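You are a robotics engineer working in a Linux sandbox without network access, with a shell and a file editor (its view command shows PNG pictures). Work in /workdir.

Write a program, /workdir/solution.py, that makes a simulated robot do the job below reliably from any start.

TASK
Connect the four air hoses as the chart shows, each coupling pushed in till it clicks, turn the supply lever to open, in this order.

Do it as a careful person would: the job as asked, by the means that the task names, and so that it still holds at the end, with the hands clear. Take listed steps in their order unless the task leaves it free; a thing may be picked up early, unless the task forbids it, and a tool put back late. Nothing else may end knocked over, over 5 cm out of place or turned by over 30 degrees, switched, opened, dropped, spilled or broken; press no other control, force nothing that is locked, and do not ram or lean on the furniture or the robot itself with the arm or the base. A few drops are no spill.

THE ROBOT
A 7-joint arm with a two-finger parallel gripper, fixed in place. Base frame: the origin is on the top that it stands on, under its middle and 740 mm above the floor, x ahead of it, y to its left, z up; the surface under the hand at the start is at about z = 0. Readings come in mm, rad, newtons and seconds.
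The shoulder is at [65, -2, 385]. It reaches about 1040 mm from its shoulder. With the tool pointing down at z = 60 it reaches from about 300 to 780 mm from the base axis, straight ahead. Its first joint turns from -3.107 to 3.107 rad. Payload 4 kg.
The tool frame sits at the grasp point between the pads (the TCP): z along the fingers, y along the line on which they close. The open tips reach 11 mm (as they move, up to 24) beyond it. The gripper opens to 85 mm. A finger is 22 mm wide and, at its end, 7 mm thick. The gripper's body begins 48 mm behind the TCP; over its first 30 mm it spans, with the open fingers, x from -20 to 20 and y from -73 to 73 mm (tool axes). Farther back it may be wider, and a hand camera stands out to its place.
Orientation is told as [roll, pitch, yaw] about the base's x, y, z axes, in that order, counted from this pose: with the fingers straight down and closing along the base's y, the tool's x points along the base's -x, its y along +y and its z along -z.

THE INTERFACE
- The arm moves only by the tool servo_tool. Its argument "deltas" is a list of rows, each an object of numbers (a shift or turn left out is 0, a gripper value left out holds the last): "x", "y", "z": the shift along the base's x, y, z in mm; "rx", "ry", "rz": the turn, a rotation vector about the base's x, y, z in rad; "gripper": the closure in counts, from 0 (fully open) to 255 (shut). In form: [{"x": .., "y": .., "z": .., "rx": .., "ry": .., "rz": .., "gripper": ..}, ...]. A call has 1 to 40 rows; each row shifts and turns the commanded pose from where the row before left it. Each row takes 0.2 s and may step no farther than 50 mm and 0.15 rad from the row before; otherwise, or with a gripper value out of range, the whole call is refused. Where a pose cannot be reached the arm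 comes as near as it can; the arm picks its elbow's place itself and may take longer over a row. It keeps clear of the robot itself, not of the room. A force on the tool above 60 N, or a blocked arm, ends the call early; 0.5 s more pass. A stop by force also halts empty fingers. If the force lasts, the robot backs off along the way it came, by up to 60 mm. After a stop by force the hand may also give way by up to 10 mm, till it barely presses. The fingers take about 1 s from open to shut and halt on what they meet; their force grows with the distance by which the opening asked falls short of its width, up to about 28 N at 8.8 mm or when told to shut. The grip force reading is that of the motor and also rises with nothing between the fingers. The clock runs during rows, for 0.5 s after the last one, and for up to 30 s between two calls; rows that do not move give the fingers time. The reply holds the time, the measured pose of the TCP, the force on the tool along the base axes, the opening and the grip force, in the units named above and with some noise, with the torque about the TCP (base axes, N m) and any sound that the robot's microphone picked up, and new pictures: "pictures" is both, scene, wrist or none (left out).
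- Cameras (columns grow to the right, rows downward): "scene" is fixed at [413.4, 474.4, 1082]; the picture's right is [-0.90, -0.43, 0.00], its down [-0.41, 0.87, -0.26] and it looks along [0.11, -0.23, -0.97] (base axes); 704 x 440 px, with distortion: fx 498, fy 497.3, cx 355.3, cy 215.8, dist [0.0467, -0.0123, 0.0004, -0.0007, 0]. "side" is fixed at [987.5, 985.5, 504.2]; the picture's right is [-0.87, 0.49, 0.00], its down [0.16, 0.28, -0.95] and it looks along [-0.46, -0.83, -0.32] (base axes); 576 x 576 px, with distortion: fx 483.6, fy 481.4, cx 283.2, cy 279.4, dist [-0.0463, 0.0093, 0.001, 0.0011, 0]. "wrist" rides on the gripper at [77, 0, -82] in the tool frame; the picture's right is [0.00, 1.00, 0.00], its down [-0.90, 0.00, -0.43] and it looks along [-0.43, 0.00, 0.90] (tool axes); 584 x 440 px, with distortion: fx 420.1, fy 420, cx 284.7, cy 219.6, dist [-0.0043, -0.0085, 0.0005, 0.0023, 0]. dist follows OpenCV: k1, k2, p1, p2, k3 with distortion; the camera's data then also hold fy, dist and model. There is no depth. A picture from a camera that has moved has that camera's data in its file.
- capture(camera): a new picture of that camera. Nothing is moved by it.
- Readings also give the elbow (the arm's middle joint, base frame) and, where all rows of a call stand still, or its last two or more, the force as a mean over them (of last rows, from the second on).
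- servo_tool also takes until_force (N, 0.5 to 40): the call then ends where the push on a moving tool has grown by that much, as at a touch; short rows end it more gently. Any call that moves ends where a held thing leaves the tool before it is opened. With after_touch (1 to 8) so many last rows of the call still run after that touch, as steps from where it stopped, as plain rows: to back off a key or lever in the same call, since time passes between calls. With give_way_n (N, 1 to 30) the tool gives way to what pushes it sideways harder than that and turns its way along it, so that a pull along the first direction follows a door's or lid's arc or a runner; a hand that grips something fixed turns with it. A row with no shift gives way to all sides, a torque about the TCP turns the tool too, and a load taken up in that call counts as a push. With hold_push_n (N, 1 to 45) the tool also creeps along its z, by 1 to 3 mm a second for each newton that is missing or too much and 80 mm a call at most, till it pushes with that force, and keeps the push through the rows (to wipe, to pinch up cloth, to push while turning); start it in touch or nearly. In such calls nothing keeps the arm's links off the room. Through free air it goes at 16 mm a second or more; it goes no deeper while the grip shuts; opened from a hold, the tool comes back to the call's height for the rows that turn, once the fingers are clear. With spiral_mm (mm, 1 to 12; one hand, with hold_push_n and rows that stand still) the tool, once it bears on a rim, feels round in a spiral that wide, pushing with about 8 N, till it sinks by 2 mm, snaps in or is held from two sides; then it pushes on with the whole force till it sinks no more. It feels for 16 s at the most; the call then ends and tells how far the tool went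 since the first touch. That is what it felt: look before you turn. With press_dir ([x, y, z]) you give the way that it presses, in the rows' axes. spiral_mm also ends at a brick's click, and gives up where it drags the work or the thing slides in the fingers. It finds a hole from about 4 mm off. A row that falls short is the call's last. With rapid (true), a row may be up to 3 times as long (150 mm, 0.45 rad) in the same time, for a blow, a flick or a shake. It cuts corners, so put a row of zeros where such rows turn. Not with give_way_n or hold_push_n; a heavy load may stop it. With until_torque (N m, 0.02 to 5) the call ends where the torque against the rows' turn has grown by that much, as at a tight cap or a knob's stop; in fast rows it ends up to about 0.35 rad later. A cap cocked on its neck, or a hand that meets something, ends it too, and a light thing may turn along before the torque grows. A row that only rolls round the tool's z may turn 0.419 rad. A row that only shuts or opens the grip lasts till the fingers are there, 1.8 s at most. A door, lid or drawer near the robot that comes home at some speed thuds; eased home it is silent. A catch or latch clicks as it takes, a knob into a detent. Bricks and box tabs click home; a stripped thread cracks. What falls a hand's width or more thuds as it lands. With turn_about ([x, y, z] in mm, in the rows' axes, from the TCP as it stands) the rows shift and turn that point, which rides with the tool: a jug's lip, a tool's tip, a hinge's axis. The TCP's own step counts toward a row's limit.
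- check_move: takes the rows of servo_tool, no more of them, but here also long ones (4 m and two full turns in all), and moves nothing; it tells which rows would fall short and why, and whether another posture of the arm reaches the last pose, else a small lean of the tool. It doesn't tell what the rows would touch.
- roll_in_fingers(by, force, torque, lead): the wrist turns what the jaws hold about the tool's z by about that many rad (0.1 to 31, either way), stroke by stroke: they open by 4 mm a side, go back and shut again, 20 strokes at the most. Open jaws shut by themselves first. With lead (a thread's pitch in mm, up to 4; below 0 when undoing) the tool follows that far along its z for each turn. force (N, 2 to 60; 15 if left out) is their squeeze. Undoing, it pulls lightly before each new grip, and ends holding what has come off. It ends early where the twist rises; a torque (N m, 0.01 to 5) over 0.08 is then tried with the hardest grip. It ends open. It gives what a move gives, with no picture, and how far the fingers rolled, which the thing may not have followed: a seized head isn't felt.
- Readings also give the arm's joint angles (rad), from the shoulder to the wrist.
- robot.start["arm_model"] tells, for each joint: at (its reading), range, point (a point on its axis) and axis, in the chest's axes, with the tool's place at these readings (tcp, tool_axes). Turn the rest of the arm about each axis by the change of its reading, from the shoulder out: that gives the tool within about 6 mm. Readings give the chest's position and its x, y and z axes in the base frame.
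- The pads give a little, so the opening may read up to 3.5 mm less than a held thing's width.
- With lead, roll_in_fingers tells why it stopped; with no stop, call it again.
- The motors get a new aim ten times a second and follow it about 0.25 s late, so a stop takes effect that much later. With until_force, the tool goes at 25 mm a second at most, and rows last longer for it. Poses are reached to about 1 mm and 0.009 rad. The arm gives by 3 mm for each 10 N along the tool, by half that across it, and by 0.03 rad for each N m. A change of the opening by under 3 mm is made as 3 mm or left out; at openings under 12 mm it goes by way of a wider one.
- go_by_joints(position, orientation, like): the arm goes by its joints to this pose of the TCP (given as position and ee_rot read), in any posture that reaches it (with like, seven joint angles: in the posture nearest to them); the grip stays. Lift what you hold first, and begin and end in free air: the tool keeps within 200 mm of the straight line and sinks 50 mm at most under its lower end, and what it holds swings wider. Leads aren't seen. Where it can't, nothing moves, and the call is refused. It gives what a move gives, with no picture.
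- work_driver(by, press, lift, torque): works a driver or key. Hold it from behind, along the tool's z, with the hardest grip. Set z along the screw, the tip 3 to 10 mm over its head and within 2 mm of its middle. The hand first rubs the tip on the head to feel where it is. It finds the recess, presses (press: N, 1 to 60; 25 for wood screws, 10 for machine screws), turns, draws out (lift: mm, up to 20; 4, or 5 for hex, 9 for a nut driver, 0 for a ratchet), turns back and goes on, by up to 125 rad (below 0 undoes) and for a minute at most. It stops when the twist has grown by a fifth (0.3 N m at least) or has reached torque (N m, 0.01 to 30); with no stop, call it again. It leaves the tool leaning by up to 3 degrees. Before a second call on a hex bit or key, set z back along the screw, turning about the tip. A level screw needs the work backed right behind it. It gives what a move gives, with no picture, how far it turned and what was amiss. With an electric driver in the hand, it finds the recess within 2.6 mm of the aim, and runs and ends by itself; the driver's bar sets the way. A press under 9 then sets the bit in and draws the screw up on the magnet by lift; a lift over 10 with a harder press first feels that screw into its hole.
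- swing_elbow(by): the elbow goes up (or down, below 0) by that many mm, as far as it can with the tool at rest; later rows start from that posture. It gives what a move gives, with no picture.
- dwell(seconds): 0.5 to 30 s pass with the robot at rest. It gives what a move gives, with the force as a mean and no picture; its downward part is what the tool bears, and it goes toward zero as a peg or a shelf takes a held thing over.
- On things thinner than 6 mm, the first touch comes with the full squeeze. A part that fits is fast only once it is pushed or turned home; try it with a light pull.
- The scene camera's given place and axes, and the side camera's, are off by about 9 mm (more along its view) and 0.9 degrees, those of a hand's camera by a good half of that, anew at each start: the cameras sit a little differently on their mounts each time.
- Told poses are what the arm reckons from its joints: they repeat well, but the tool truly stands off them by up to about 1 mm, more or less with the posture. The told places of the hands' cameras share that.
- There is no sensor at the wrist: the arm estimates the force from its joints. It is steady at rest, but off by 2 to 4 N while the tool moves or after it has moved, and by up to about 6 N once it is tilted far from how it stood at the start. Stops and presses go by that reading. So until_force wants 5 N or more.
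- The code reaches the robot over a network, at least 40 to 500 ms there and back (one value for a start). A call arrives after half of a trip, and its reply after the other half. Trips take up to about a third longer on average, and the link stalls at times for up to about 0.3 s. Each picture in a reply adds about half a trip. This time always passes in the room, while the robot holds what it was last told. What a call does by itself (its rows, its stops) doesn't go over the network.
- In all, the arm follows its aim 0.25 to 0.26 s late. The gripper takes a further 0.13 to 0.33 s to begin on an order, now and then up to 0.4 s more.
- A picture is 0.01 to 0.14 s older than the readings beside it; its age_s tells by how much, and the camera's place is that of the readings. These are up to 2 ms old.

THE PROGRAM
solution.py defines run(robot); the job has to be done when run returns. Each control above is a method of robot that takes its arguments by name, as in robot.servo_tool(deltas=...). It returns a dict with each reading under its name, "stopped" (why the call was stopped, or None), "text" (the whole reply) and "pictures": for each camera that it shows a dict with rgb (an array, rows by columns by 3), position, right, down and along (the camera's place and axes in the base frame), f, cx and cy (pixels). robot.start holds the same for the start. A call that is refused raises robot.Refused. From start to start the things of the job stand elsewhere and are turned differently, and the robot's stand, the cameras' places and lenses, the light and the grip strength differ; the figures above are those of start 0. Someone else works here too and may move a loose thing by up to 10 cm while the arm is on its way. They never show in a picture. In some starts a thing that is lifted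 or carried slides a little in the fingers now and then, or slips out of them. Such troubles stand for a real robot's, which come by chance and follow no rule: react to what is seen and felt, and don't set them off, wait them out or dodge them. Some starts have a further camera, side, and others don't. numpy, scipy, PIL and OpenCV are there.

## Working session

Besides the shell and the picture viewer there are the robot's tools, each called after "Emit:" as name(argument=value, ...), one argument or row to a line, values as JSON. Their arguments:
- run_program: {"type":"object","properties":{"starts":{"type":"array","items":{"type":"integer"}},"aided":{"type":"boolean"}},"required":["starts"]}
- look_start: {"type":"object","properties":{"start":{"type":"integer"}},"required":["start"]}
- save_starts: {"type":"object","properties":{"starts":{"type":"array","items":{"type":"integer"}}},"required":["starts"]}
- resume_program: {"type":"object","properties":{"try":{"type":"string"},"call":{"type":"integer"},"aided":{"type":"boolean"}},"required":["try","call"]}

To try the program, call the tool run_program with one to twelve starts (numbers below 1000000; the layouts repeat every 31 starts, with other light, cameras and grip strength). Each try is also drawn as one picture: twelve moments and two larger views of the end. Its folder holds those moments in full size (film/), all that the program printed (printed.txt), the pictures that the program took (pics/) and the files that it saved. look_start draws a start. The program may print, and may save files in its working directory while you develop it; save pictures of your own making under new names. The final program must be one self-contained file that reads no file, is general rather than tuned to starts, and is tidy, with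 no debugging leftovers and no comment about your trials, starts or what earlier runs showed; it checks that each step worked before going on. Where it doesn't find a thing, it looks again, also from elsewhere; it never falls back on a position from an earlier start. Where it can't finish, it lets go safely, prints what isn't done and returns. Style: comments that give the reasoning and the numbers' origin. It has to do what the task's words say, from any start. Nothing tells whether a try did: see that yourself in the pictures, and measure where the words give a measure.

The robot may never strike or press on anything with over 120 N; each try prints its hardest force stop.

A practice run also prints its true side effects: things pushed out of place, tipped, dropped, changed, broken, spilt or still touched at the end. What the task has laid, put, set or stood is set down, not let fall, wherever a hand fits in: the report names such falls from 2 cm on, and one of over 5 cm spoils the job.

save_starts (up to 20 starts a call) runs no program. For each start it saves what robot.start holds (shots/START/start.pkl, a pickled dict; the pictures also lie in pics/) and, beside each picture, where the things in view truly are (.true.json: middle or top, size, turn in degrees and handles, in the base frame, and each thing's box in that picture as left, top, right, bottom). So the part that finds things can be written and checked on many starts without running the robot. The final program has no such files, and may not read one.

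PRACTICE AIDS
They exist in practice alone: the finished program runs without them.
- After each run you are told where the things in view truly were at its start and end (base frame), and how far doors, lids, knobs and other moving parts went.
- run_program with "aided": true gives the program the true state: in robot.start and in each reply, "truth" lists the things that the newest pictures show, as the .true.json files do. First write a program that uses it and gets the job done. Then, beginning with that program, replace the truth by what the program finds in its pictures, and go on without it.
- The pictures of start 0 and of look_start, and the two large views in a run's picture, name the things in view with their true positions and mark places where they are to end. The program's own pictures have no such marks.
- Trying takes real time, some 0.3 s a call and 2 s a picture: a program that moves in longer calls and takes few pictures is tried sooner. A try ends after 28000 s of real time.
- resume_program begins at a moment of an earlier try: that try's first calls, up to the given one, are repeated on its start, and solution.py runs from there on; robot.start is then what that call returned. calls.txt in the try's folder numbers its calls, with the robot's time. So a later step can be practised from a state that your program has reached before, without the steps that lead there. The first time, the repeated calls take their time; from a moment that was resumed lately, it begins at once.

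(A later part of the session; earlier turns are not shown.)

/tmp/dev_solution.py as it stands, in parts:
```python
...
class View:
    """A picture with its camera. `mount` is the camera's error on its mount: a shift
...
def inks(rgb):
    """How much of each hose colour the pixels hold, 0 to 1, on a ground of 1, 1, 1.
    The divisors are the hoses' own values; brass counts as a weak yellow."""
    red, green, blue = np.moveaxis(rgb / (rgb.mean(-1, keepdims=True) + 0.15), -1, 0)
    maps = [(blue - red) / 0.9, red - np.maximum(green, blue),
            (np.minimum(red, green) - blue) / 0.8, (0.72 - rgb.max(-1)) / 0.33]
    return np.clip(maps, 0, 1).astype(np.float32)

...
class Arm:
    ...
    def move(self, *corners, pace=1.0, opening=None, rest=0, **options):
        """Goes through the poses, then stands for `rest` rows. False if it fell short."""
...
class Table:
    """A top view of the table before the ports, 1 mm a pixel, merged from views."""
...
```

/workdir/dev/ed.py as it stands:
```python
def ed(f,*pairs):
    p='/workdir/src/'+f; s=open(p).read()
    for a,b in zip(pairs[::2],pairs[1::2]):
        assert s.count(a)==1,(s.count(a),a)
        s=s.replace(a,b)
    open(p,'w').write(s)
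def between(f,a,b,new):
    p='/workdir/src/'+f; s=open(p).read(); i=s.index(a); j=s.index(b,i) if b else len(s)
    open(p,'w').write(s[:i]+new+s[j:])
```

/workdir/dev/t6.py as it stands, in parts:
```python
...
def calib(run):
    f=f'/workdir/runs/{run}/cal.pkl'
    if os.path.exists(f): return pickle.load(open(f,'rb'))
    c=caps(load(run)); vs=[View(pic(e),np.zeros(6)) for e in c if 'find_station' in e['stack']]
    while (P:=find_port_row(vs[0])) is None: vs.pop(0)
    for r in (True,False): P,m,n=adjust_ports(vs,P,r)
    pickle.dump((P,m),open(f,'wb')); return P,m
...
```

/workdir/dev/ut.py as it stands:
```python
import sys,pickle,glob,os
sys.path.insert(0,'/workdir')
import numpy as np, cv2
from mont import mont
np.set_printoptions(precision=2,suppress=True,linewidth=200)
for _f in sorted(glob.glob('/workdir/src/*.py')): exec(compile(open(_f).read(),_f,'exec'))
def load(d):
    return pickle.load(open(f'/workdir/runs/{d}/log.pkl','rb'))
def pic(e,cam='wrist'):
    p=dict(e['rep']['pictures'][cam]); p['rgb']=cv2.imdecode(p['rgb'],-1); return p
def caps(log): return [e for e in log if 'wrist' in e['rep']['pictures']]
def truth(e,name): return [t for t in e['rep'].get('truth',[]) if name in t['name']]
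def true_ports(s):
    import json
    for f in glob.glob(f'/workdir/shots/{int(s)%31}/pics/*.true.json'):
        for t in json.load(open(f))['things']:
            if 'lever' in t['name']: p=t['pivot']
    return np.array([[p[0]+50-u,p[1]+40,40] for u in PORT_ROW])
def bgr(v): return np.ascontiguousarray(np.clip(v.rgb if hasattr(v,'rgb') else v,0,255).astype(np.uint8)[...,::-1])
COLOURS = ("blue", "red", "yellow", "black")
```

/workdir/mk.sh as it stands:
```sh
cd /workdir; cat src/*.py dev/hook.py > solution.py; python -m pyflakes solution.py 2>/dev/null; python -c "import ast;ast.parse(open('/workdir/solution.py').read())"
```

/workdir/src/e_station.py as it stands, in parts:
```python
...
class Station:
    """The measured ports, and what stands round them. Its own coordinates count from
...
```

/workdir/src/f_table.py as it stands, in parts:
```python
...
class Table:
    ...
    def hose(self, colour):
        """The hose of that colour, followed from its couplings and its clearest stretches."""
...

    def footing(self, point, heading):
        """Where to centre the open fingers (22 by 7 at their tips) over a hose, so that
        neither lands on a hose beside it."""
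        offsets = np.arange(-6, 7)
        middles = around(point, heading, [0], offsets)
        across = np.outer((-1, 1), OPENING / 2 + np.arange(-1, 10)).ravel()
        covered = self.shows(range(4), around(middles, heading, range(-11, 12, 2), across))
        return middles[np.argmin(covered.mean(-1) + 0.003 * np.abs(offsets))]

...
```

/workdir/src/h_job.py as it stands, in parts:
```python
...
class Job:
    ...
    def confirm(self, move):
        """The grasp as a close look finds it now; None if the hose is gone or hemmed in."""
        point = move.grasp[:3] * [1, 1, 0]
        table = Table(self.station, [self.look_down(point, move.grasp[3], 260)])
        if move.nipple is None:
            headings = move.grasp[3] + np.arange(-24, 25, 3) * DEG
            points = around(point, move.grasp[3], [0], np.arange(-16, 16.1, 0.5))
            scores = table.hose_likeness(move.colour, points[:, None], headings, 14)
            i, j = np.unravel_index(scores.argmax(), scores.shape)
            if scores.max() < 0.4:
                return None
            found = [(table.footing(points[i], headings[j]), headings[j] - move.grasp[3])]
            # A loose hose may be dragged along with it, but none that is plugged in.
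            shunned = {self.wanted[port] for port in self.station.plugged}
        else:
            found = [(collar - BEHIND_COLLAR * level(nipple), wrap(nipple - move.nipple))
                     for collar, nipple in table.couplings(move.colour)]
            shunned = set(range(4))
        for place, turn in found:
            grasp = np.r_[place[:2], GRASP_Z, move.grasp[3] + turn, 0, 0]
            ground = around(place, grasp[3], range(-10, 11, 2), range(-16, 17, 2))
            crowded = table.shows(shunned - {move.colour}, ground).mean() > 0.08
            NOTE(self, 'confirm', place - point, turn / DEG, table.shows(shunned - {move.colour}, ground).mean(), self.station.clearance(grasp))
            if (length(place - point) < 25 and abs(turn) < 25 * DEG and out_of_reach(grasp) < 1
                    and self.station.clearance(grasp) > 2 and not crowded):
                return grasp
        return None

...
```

View /workdir/v/b.png

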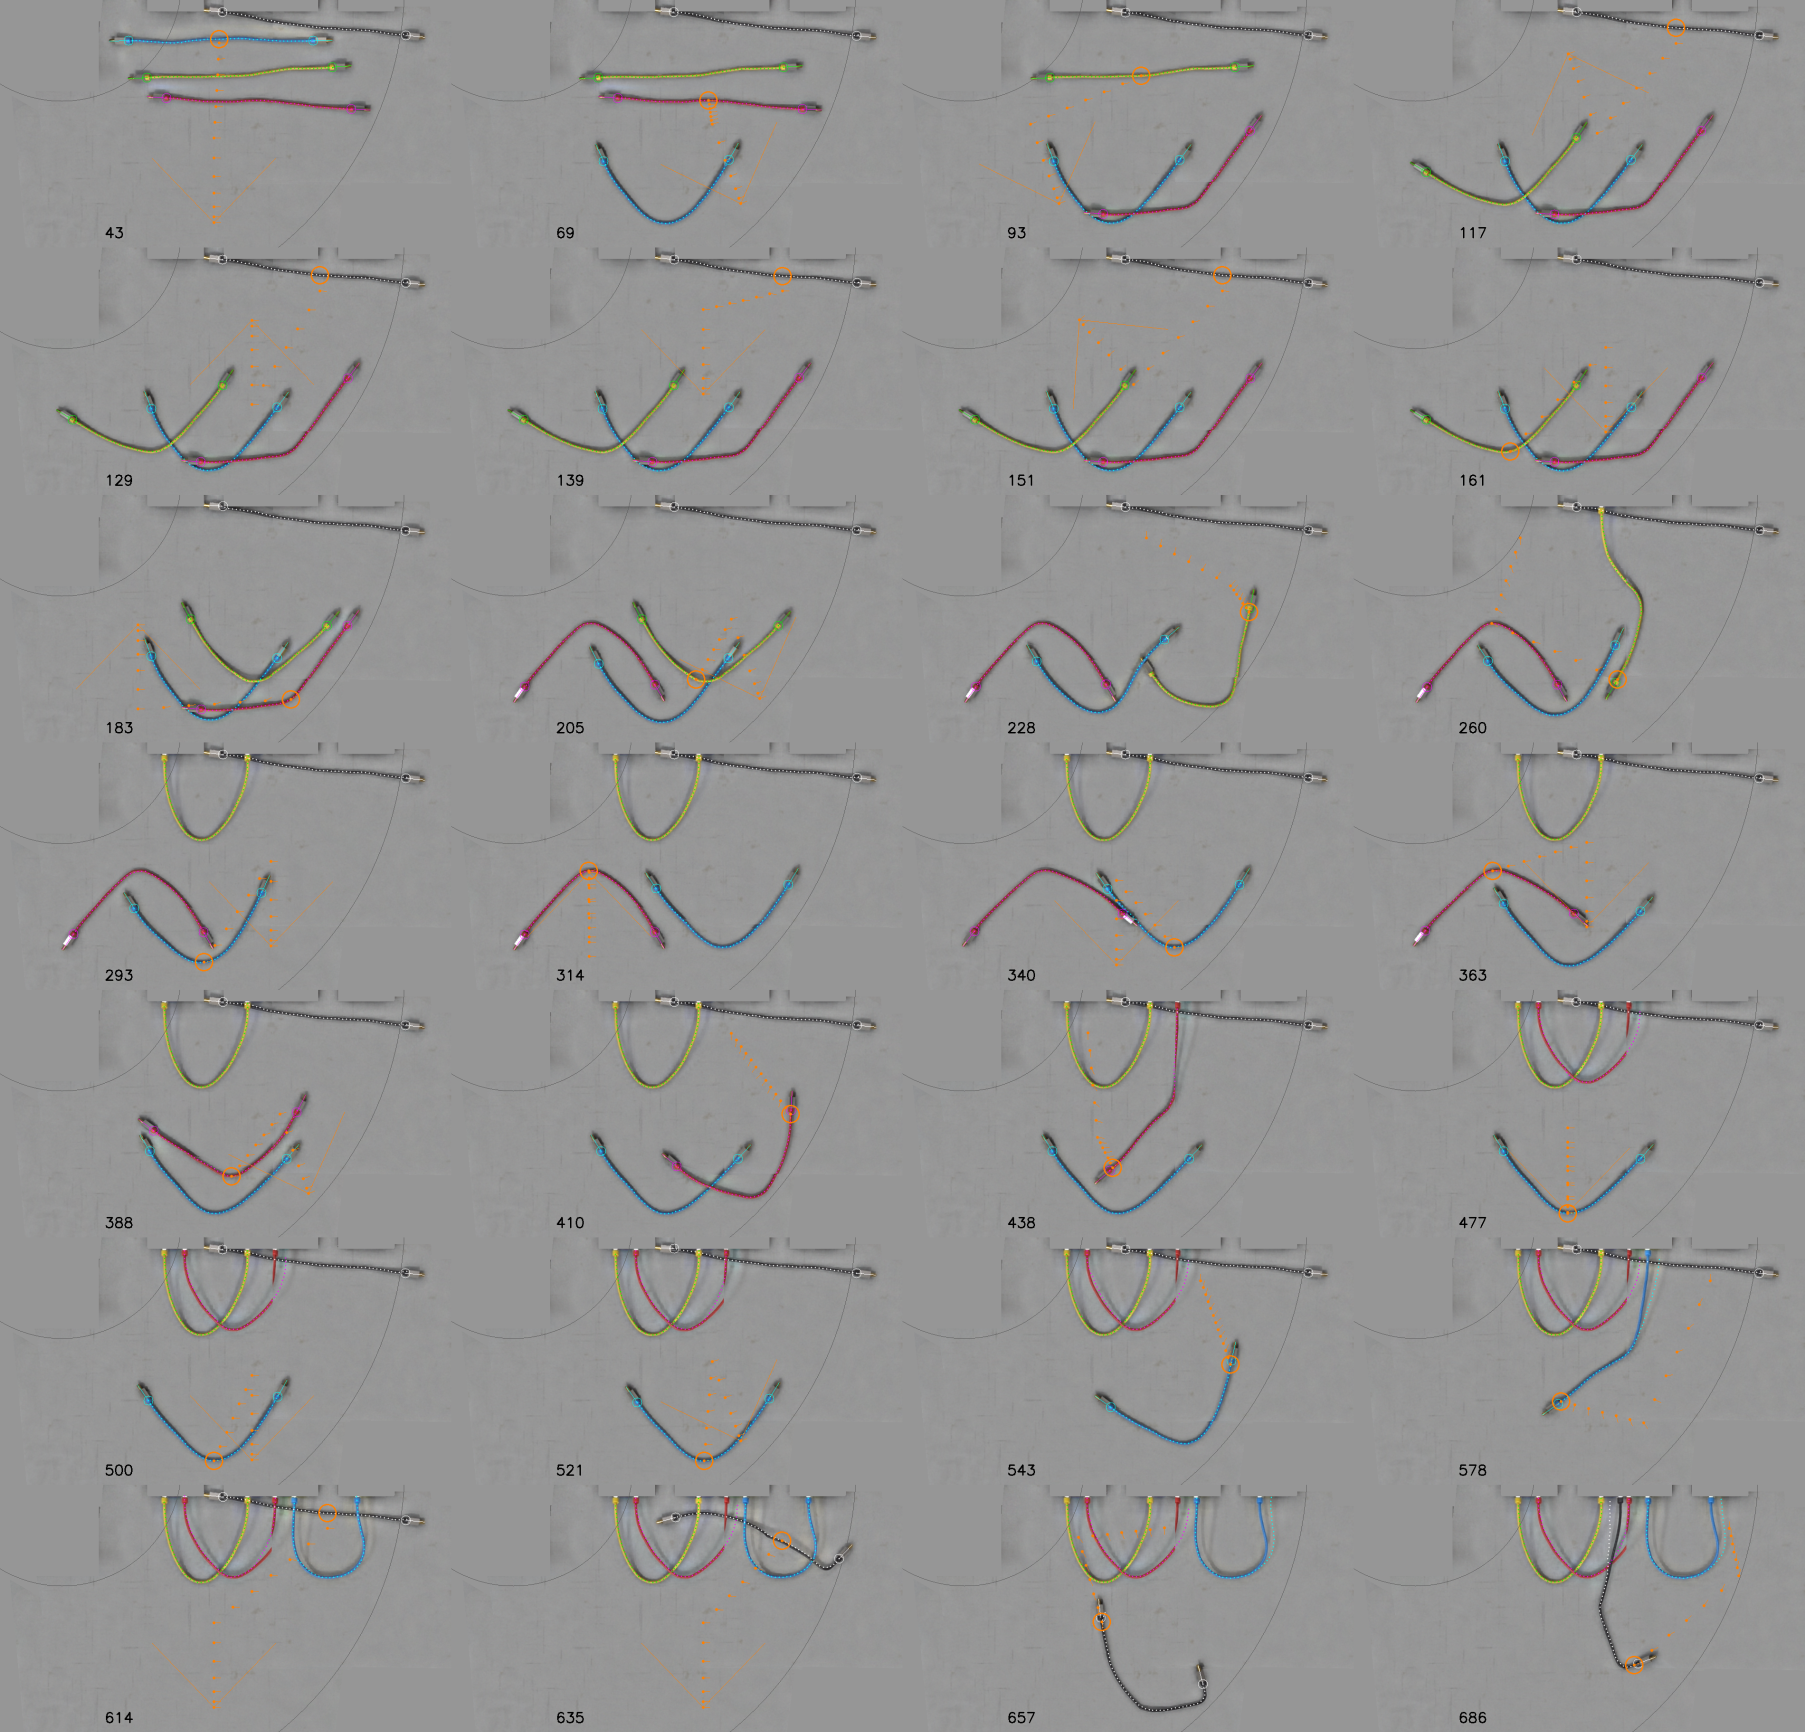

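View /workdir/v/a.png

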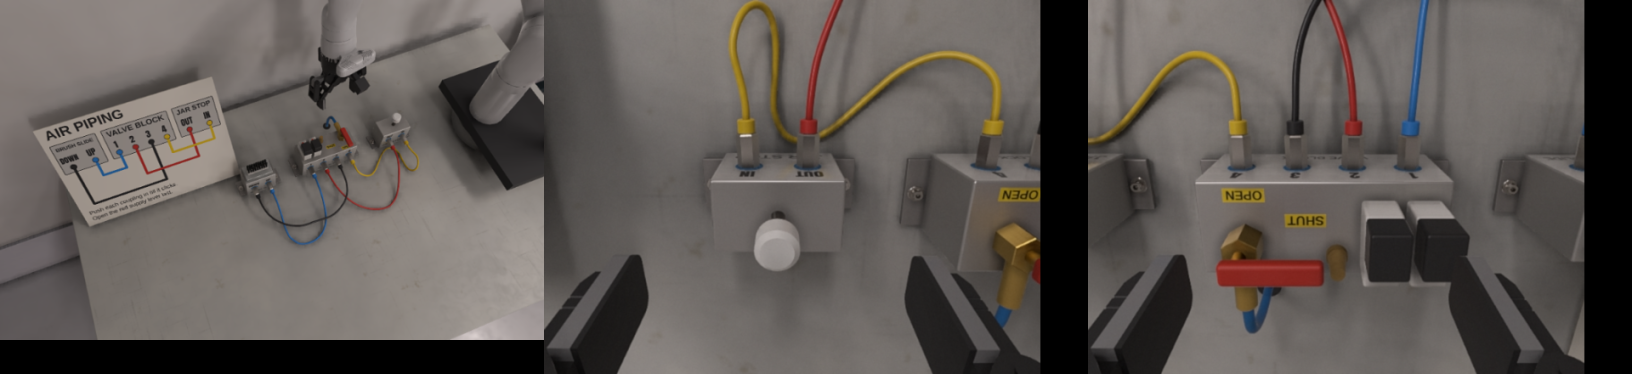

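```bash
cd /workdir; grep -E "^(1[1-6][0-9]|61[0-9]|62[0-9]) " runs/034_start2012/notes.txt | cut -c1-200; echo; grep -h -B2 unconfirmed runs/0{27,28,29,30,31,34}_*/notes.txt | grep -v "^--" | cut -c1-160 | tail -40; cd dev; cat > t34.py <<'E'
from t6 import *
r='034_start2012'; P,m=calib(r); S=Station(P); log=load(r)
es=[e for e in caps(log) if 'confirm' in e['stack'] and (117<e['n']<128 or 614<e['n']<622)]
ims=[]
for e in es:
    v=View(pic(e),m); T=Table(S,[v]); ims.append(bgr(v))
    c=np.int32(np.array([625,95])-T.corner[:2]); 
    ims.append(cv2.resize(np.vstack([bgr(T.rgb*150)[0:110,c[0]-70:c[0]+76],cv2.cvtColor(np.uint8(T.inks[3]*255),cv2.COLOR_GRAY2BGR)[0:110,c[0]-70:c[0]+76]]),None,fx=2,fy=2))
cv2.imwrite('/workdir/v/a.png',np.hstack(ims))
E
python t34.py
```

```text
117 212.5 PLAN [('blu', None, 2569), ('red', None, 1537), ('yel', None, 1533), ('bla', None, 321)] -> ('black', None)
120 219.0 confirm [ 0.3 -4.   0. ] 0.0 0.0 1.08
120 219.0 unconfirmed
129 231.9 PLAN [('blu', None, 2570), ('red', None, 1537), ('yel', None, 1534), ('bla', None, 531)] -> ('black', None)
132 238.5 confirm [ 0.3 -4.   0. ] 0.0 0.0 0.11
132 238.5 unconfirmed
139 248.4 PLAN [('blu', None, 2569), ('red', None, 1537), ('yel', None, 1533), ('bla', None, 843)] -> ('black', None)
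142 254.9 confirm [ 0.3 -4.5  0. ] 0.0 0.0 0.71
142 254.9 unconfirmed
151 267.9 PLAN [('blu', None, 2569), ('red', None, 1537), ('yel', None, 1534), ('bla', None, 1442)] -> ('black', None)
154 274.4 confirm [ 0.3 -4.5  0. ] 0.0 0.0 0.19
154 274.4 unconfirmed
161 284.4 PLAN [('blu', None, 2569), ('red', None, 1537), ('yel', None, 1533), ('bla', None, 1756)] -> ('yellow', None)
164 291.5 confirm [-0.2 -1.   0. ] 0.0 0.0 197.96
169 300.0 grip 3.6 [-0.  -0.1 -0.6  0.   0.  -0. ] [-1.5 -0.7  0.9]
614 1209.5 PLAN [('bla', None, 3019)] -> ('black', None)
617 1215.7 confirm [ 0.2 -4.   0. ] 0.0 0.0 7.02
622 1224.4 grip 4.4 [-0.7 -0.1 -0.8 -0.   0.  -0. ] [-2.5  1.   1. ]

824 1396.0 PLAN [('blu', None, 8496)] -> ('blue', None)
827 1400.6 unconfirmed
868 1464.9 take failed [ 1.2 -0.6  3.9 -0.  -0.  -0. ] [ 1.5 -2.4  8.2] None
875 1473.6 PLAN [('blu', None, 9965)] -> ('blue', None)
878 1478.4 unconfirmed
884 1487.5 PLAN [('blu', None, 9546)] -> ('blue', None)
887 1492.1 unconfirmed
97 158.6 PLAN [('blu', None, 1520), ('red', None, 2556), ('yel', None, 1977), ('bla', None, 898)] -> ('black', None)
101 167.9 confirm [ 0.8 -8.5  0. ] 3.0 0.0 1.2
101 167.9 unconfirmed
116 191.6 PLAN [('blu', None, 2419), ('red', None, 1534), ('yel', None, 1521), ('bla', None, 321)] -> ('black', None)
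119 198.2 confirm [ 0.2 -2.5  0. ] 0.0 0.0 2.0
119 198.2 unconfirmed
128 210.6 PLAN [('blu', None, 2419), ('red', None, 1534), ('yel', None, 1520), ('bla', None, 523)] -> ('black', None)
131 217.1 confirm [ 0.4 -4.   0. ] -3.0 0.0 1.73
131 217.1 unconfirmed
221 387.4 push [ 0.6  0.4 -0.3] [ 1.5 17.2 -0.2] 11.2 snap
239 417.7 PLAN [('blu', 2, 329), ('red', 3, 7), ('bla', 4, 324)] -> ('red', 3)
242 425.3 unconfirmed
156 265.7 grip 3.6 [-0.4  0.3 -0.5 -0.   0.  -0. ] [-1.3  0.4  2.7]
167 287.0 PLAN [('blu', 1, 26), ('red', None, 2431), ('yel', None, 1222), ('bla', None, 328)] -> ('blue', 1)
169 291.4 unconfirmed
114 184.6 PLAN [('blu', None, 2481), ('red', None, 1594), ('yel', None, 617), ('bla', None, 314)] -> ('black', None)
117 190.7 confirm [ 0.3 -3.5  0. ] 0.0 0.0 0.56
117 190.7 unconfirmed
117 212.5 PLAN [('blu', None, 2569), ('red', None, 1537), ('yel', None, 1533), ('bla', None, 321)] -> ('black', None)
120 219.0 confirm [ 0.3 -4.   0. ] 0.0 0.0 1.08
120 219.0 unconfirmed
129 231.9 PLAN [('blu', None, 2570), ('red', None, 1537), ('yel', None, 1534), ('bla', None, 531)] -> ('black', None)
132 238.5 confirm [ 0.3 -4.   0. ] 0.0 0.0 0.11
132 238.5 unconfirmed
139 248.4 PLAN [('blu', None, 2569), ('red', None, 1537), ('yel', None, 1533), ('bla', None, 843)] -> ('black', None)
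142 254.9 confirm [ 0.3 -4.5  0. ] 0.0 0.0 0.71
142 254.9 unconfirmed
151 267.9 PLAN [('blu', None, 2569), ('red', None, 1537), ('yel', None, 1534), ('bla', None, 1442)] -> ('black', None)
154 274.4 confirm [ 0.3 -4.5  0. ] 0.0 0.0 0.19
154 274.4 unconfirmed
310 488.1 grip 3.6 [ 0.1  0.1 -0.4  0.  -0.  -0. ] [0.3 0.1 0.4]
324 514.9 PLAN [('blu', 2, 12), ('yel', 5, 334)] -> ('blue', 2)
328 522.2 unconfirmed
```

View /workdir/v/a.png

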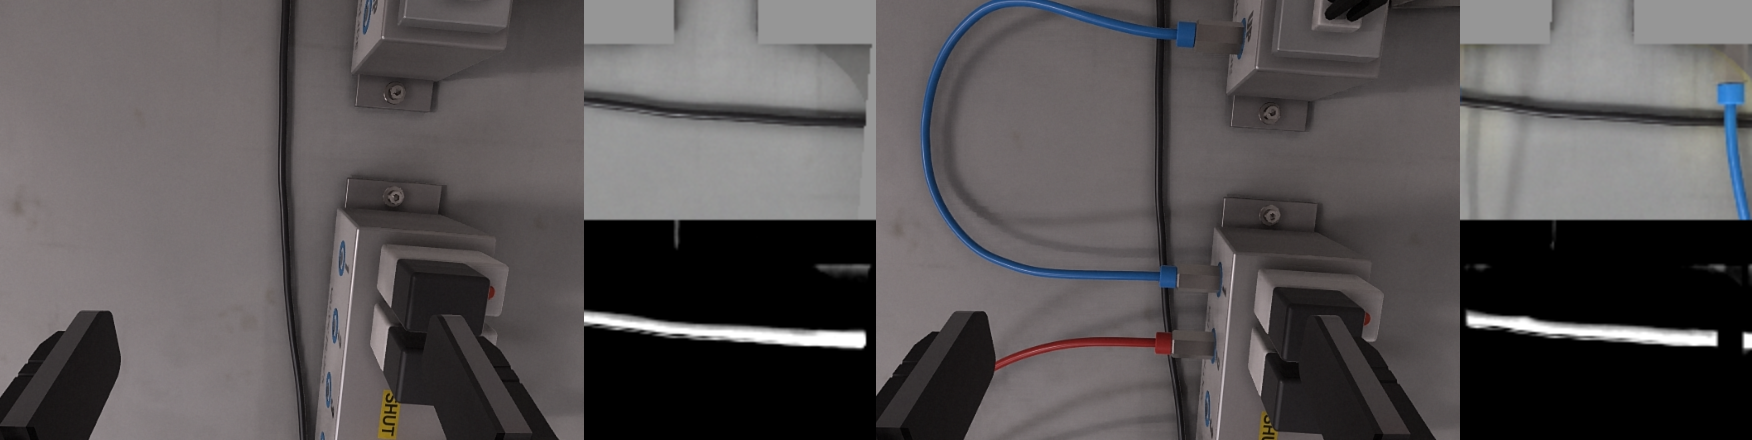

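```bash
cd /workdir/dev; python - <<'E'
from ed import *
ed('f_table.py','''    def footing(self, point, heading):
        """Where to centre the open fingers (22 by 7 at their tips) over a hose, so that
        neither lands on a hose beside it."""
''','''    def footings(self, point, heading):
        """The places where the open fingers (22 by 7 at their tips) straddle a hose.
        First come the middlemost of those where neither lands on a hose beside it."""
''','''middles[np.argmin(covered.mean(-1) + 0.003 * np.abs(offsets))]''','''middles[np.argsort(covered.mean(-1) + 0.003 * np.abs(offsets))]''')
ed('h_job.py','''            found = [(table.footing(points[i], headings[j]), headings[j] - move.grasp[3])]
''','''            found = [(place, headings[j] - move.grasp[3])
                     for place in table.footings(points[i], headings[j])]
''')
E
cd /workdir; grep -n "footing" src/*.py; grep -E "^(3[0-9][0-9]|40[0-9]) " runs/034_start2017/notes.txt | head -12 | cut -c1-150; cd dev;  cat > t35.py <<'E'
from t6 import *
r='034_start2017'; P,m=calib(r); S=Station(P); log=load(r)
e=[e for e in caps(log) if e['n']==328][0]
a=cv2.imread(f'/workdir/runs/{r}/plan324.png')[:440,300:1030]
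cv2.imwrite('/workdir/v/a.png',np.hstack([a,bgr(View(pic(e),m))]))
E
python t35.py
```

```text
src/f_table.py:171:    def footings(self, point, heading):
src/h_job.py:116:                     for place in table.footings(points[i], headings[j])]
302 474.6 PLAN [('blu', None, 10), ('yel', None, 2423)] -> ('blue', None)
305 480.7 confirm [-0.9 -1.2  0. ] 0.0 0.0 171.07
310 488.1 grip 3.6 [ 0.1  0.1 -0.4  0.  -0.  -0. ] [0.3 0.1 0.4]
324 514.9 PLAN [('blu', 2, 12), ('yel', 5, 334)] -> ('blue', 2)
328 522.2 unconfirmed
341 541.3 PLAN [('blu', None, 317), ('yel', 5, 334)] -> ('blue', None)
346 550.1 confirm [0.4 0.2 0. ] 0.0 0.0 181.66
351 557.7 grip 3.9 [-0.  -0.1 -0.1 -0.   0.   0. ] [0.2 0.8 0.7]
363 587.8 PLAN [('blu', 2, 9), ('yel', 5, 368)] -> ('blue', 2)
366 593.5 confirm [-0.6  0.3  0. ] 0.02 0.0 158.77
371 601.1 grip 11.7 [ 0.4  0.  -0.3  0.  -0.   0. ] [-0.1  0.2  1.5]
379 614.8 push [-0.1  5.3  0. ] [-1.5  5.   1.6] 11.7 None
```

View /workdir/v/a.png

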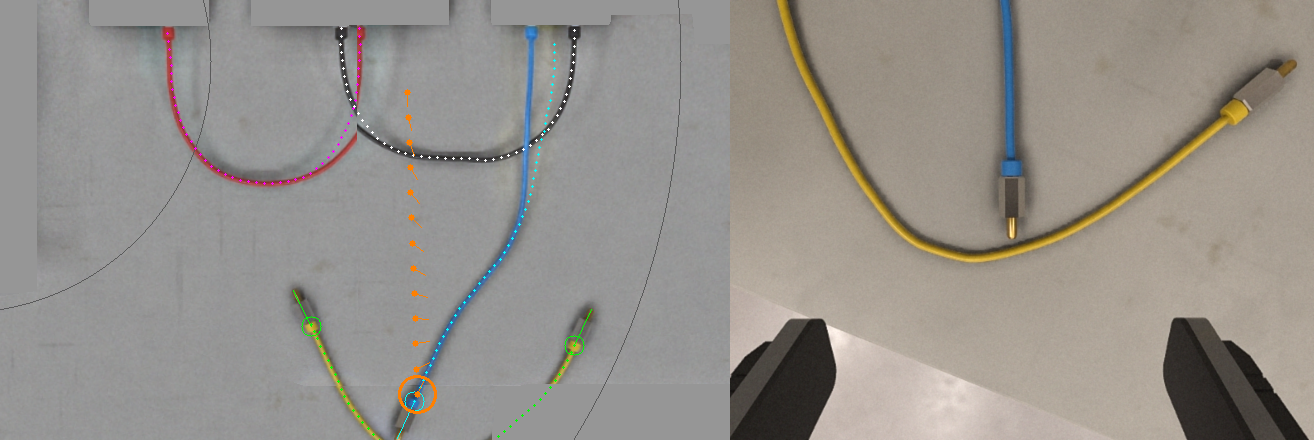

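```bash
cd /workdir; sh mk.sh; grep -c footings solution.py
```

```text
2
```

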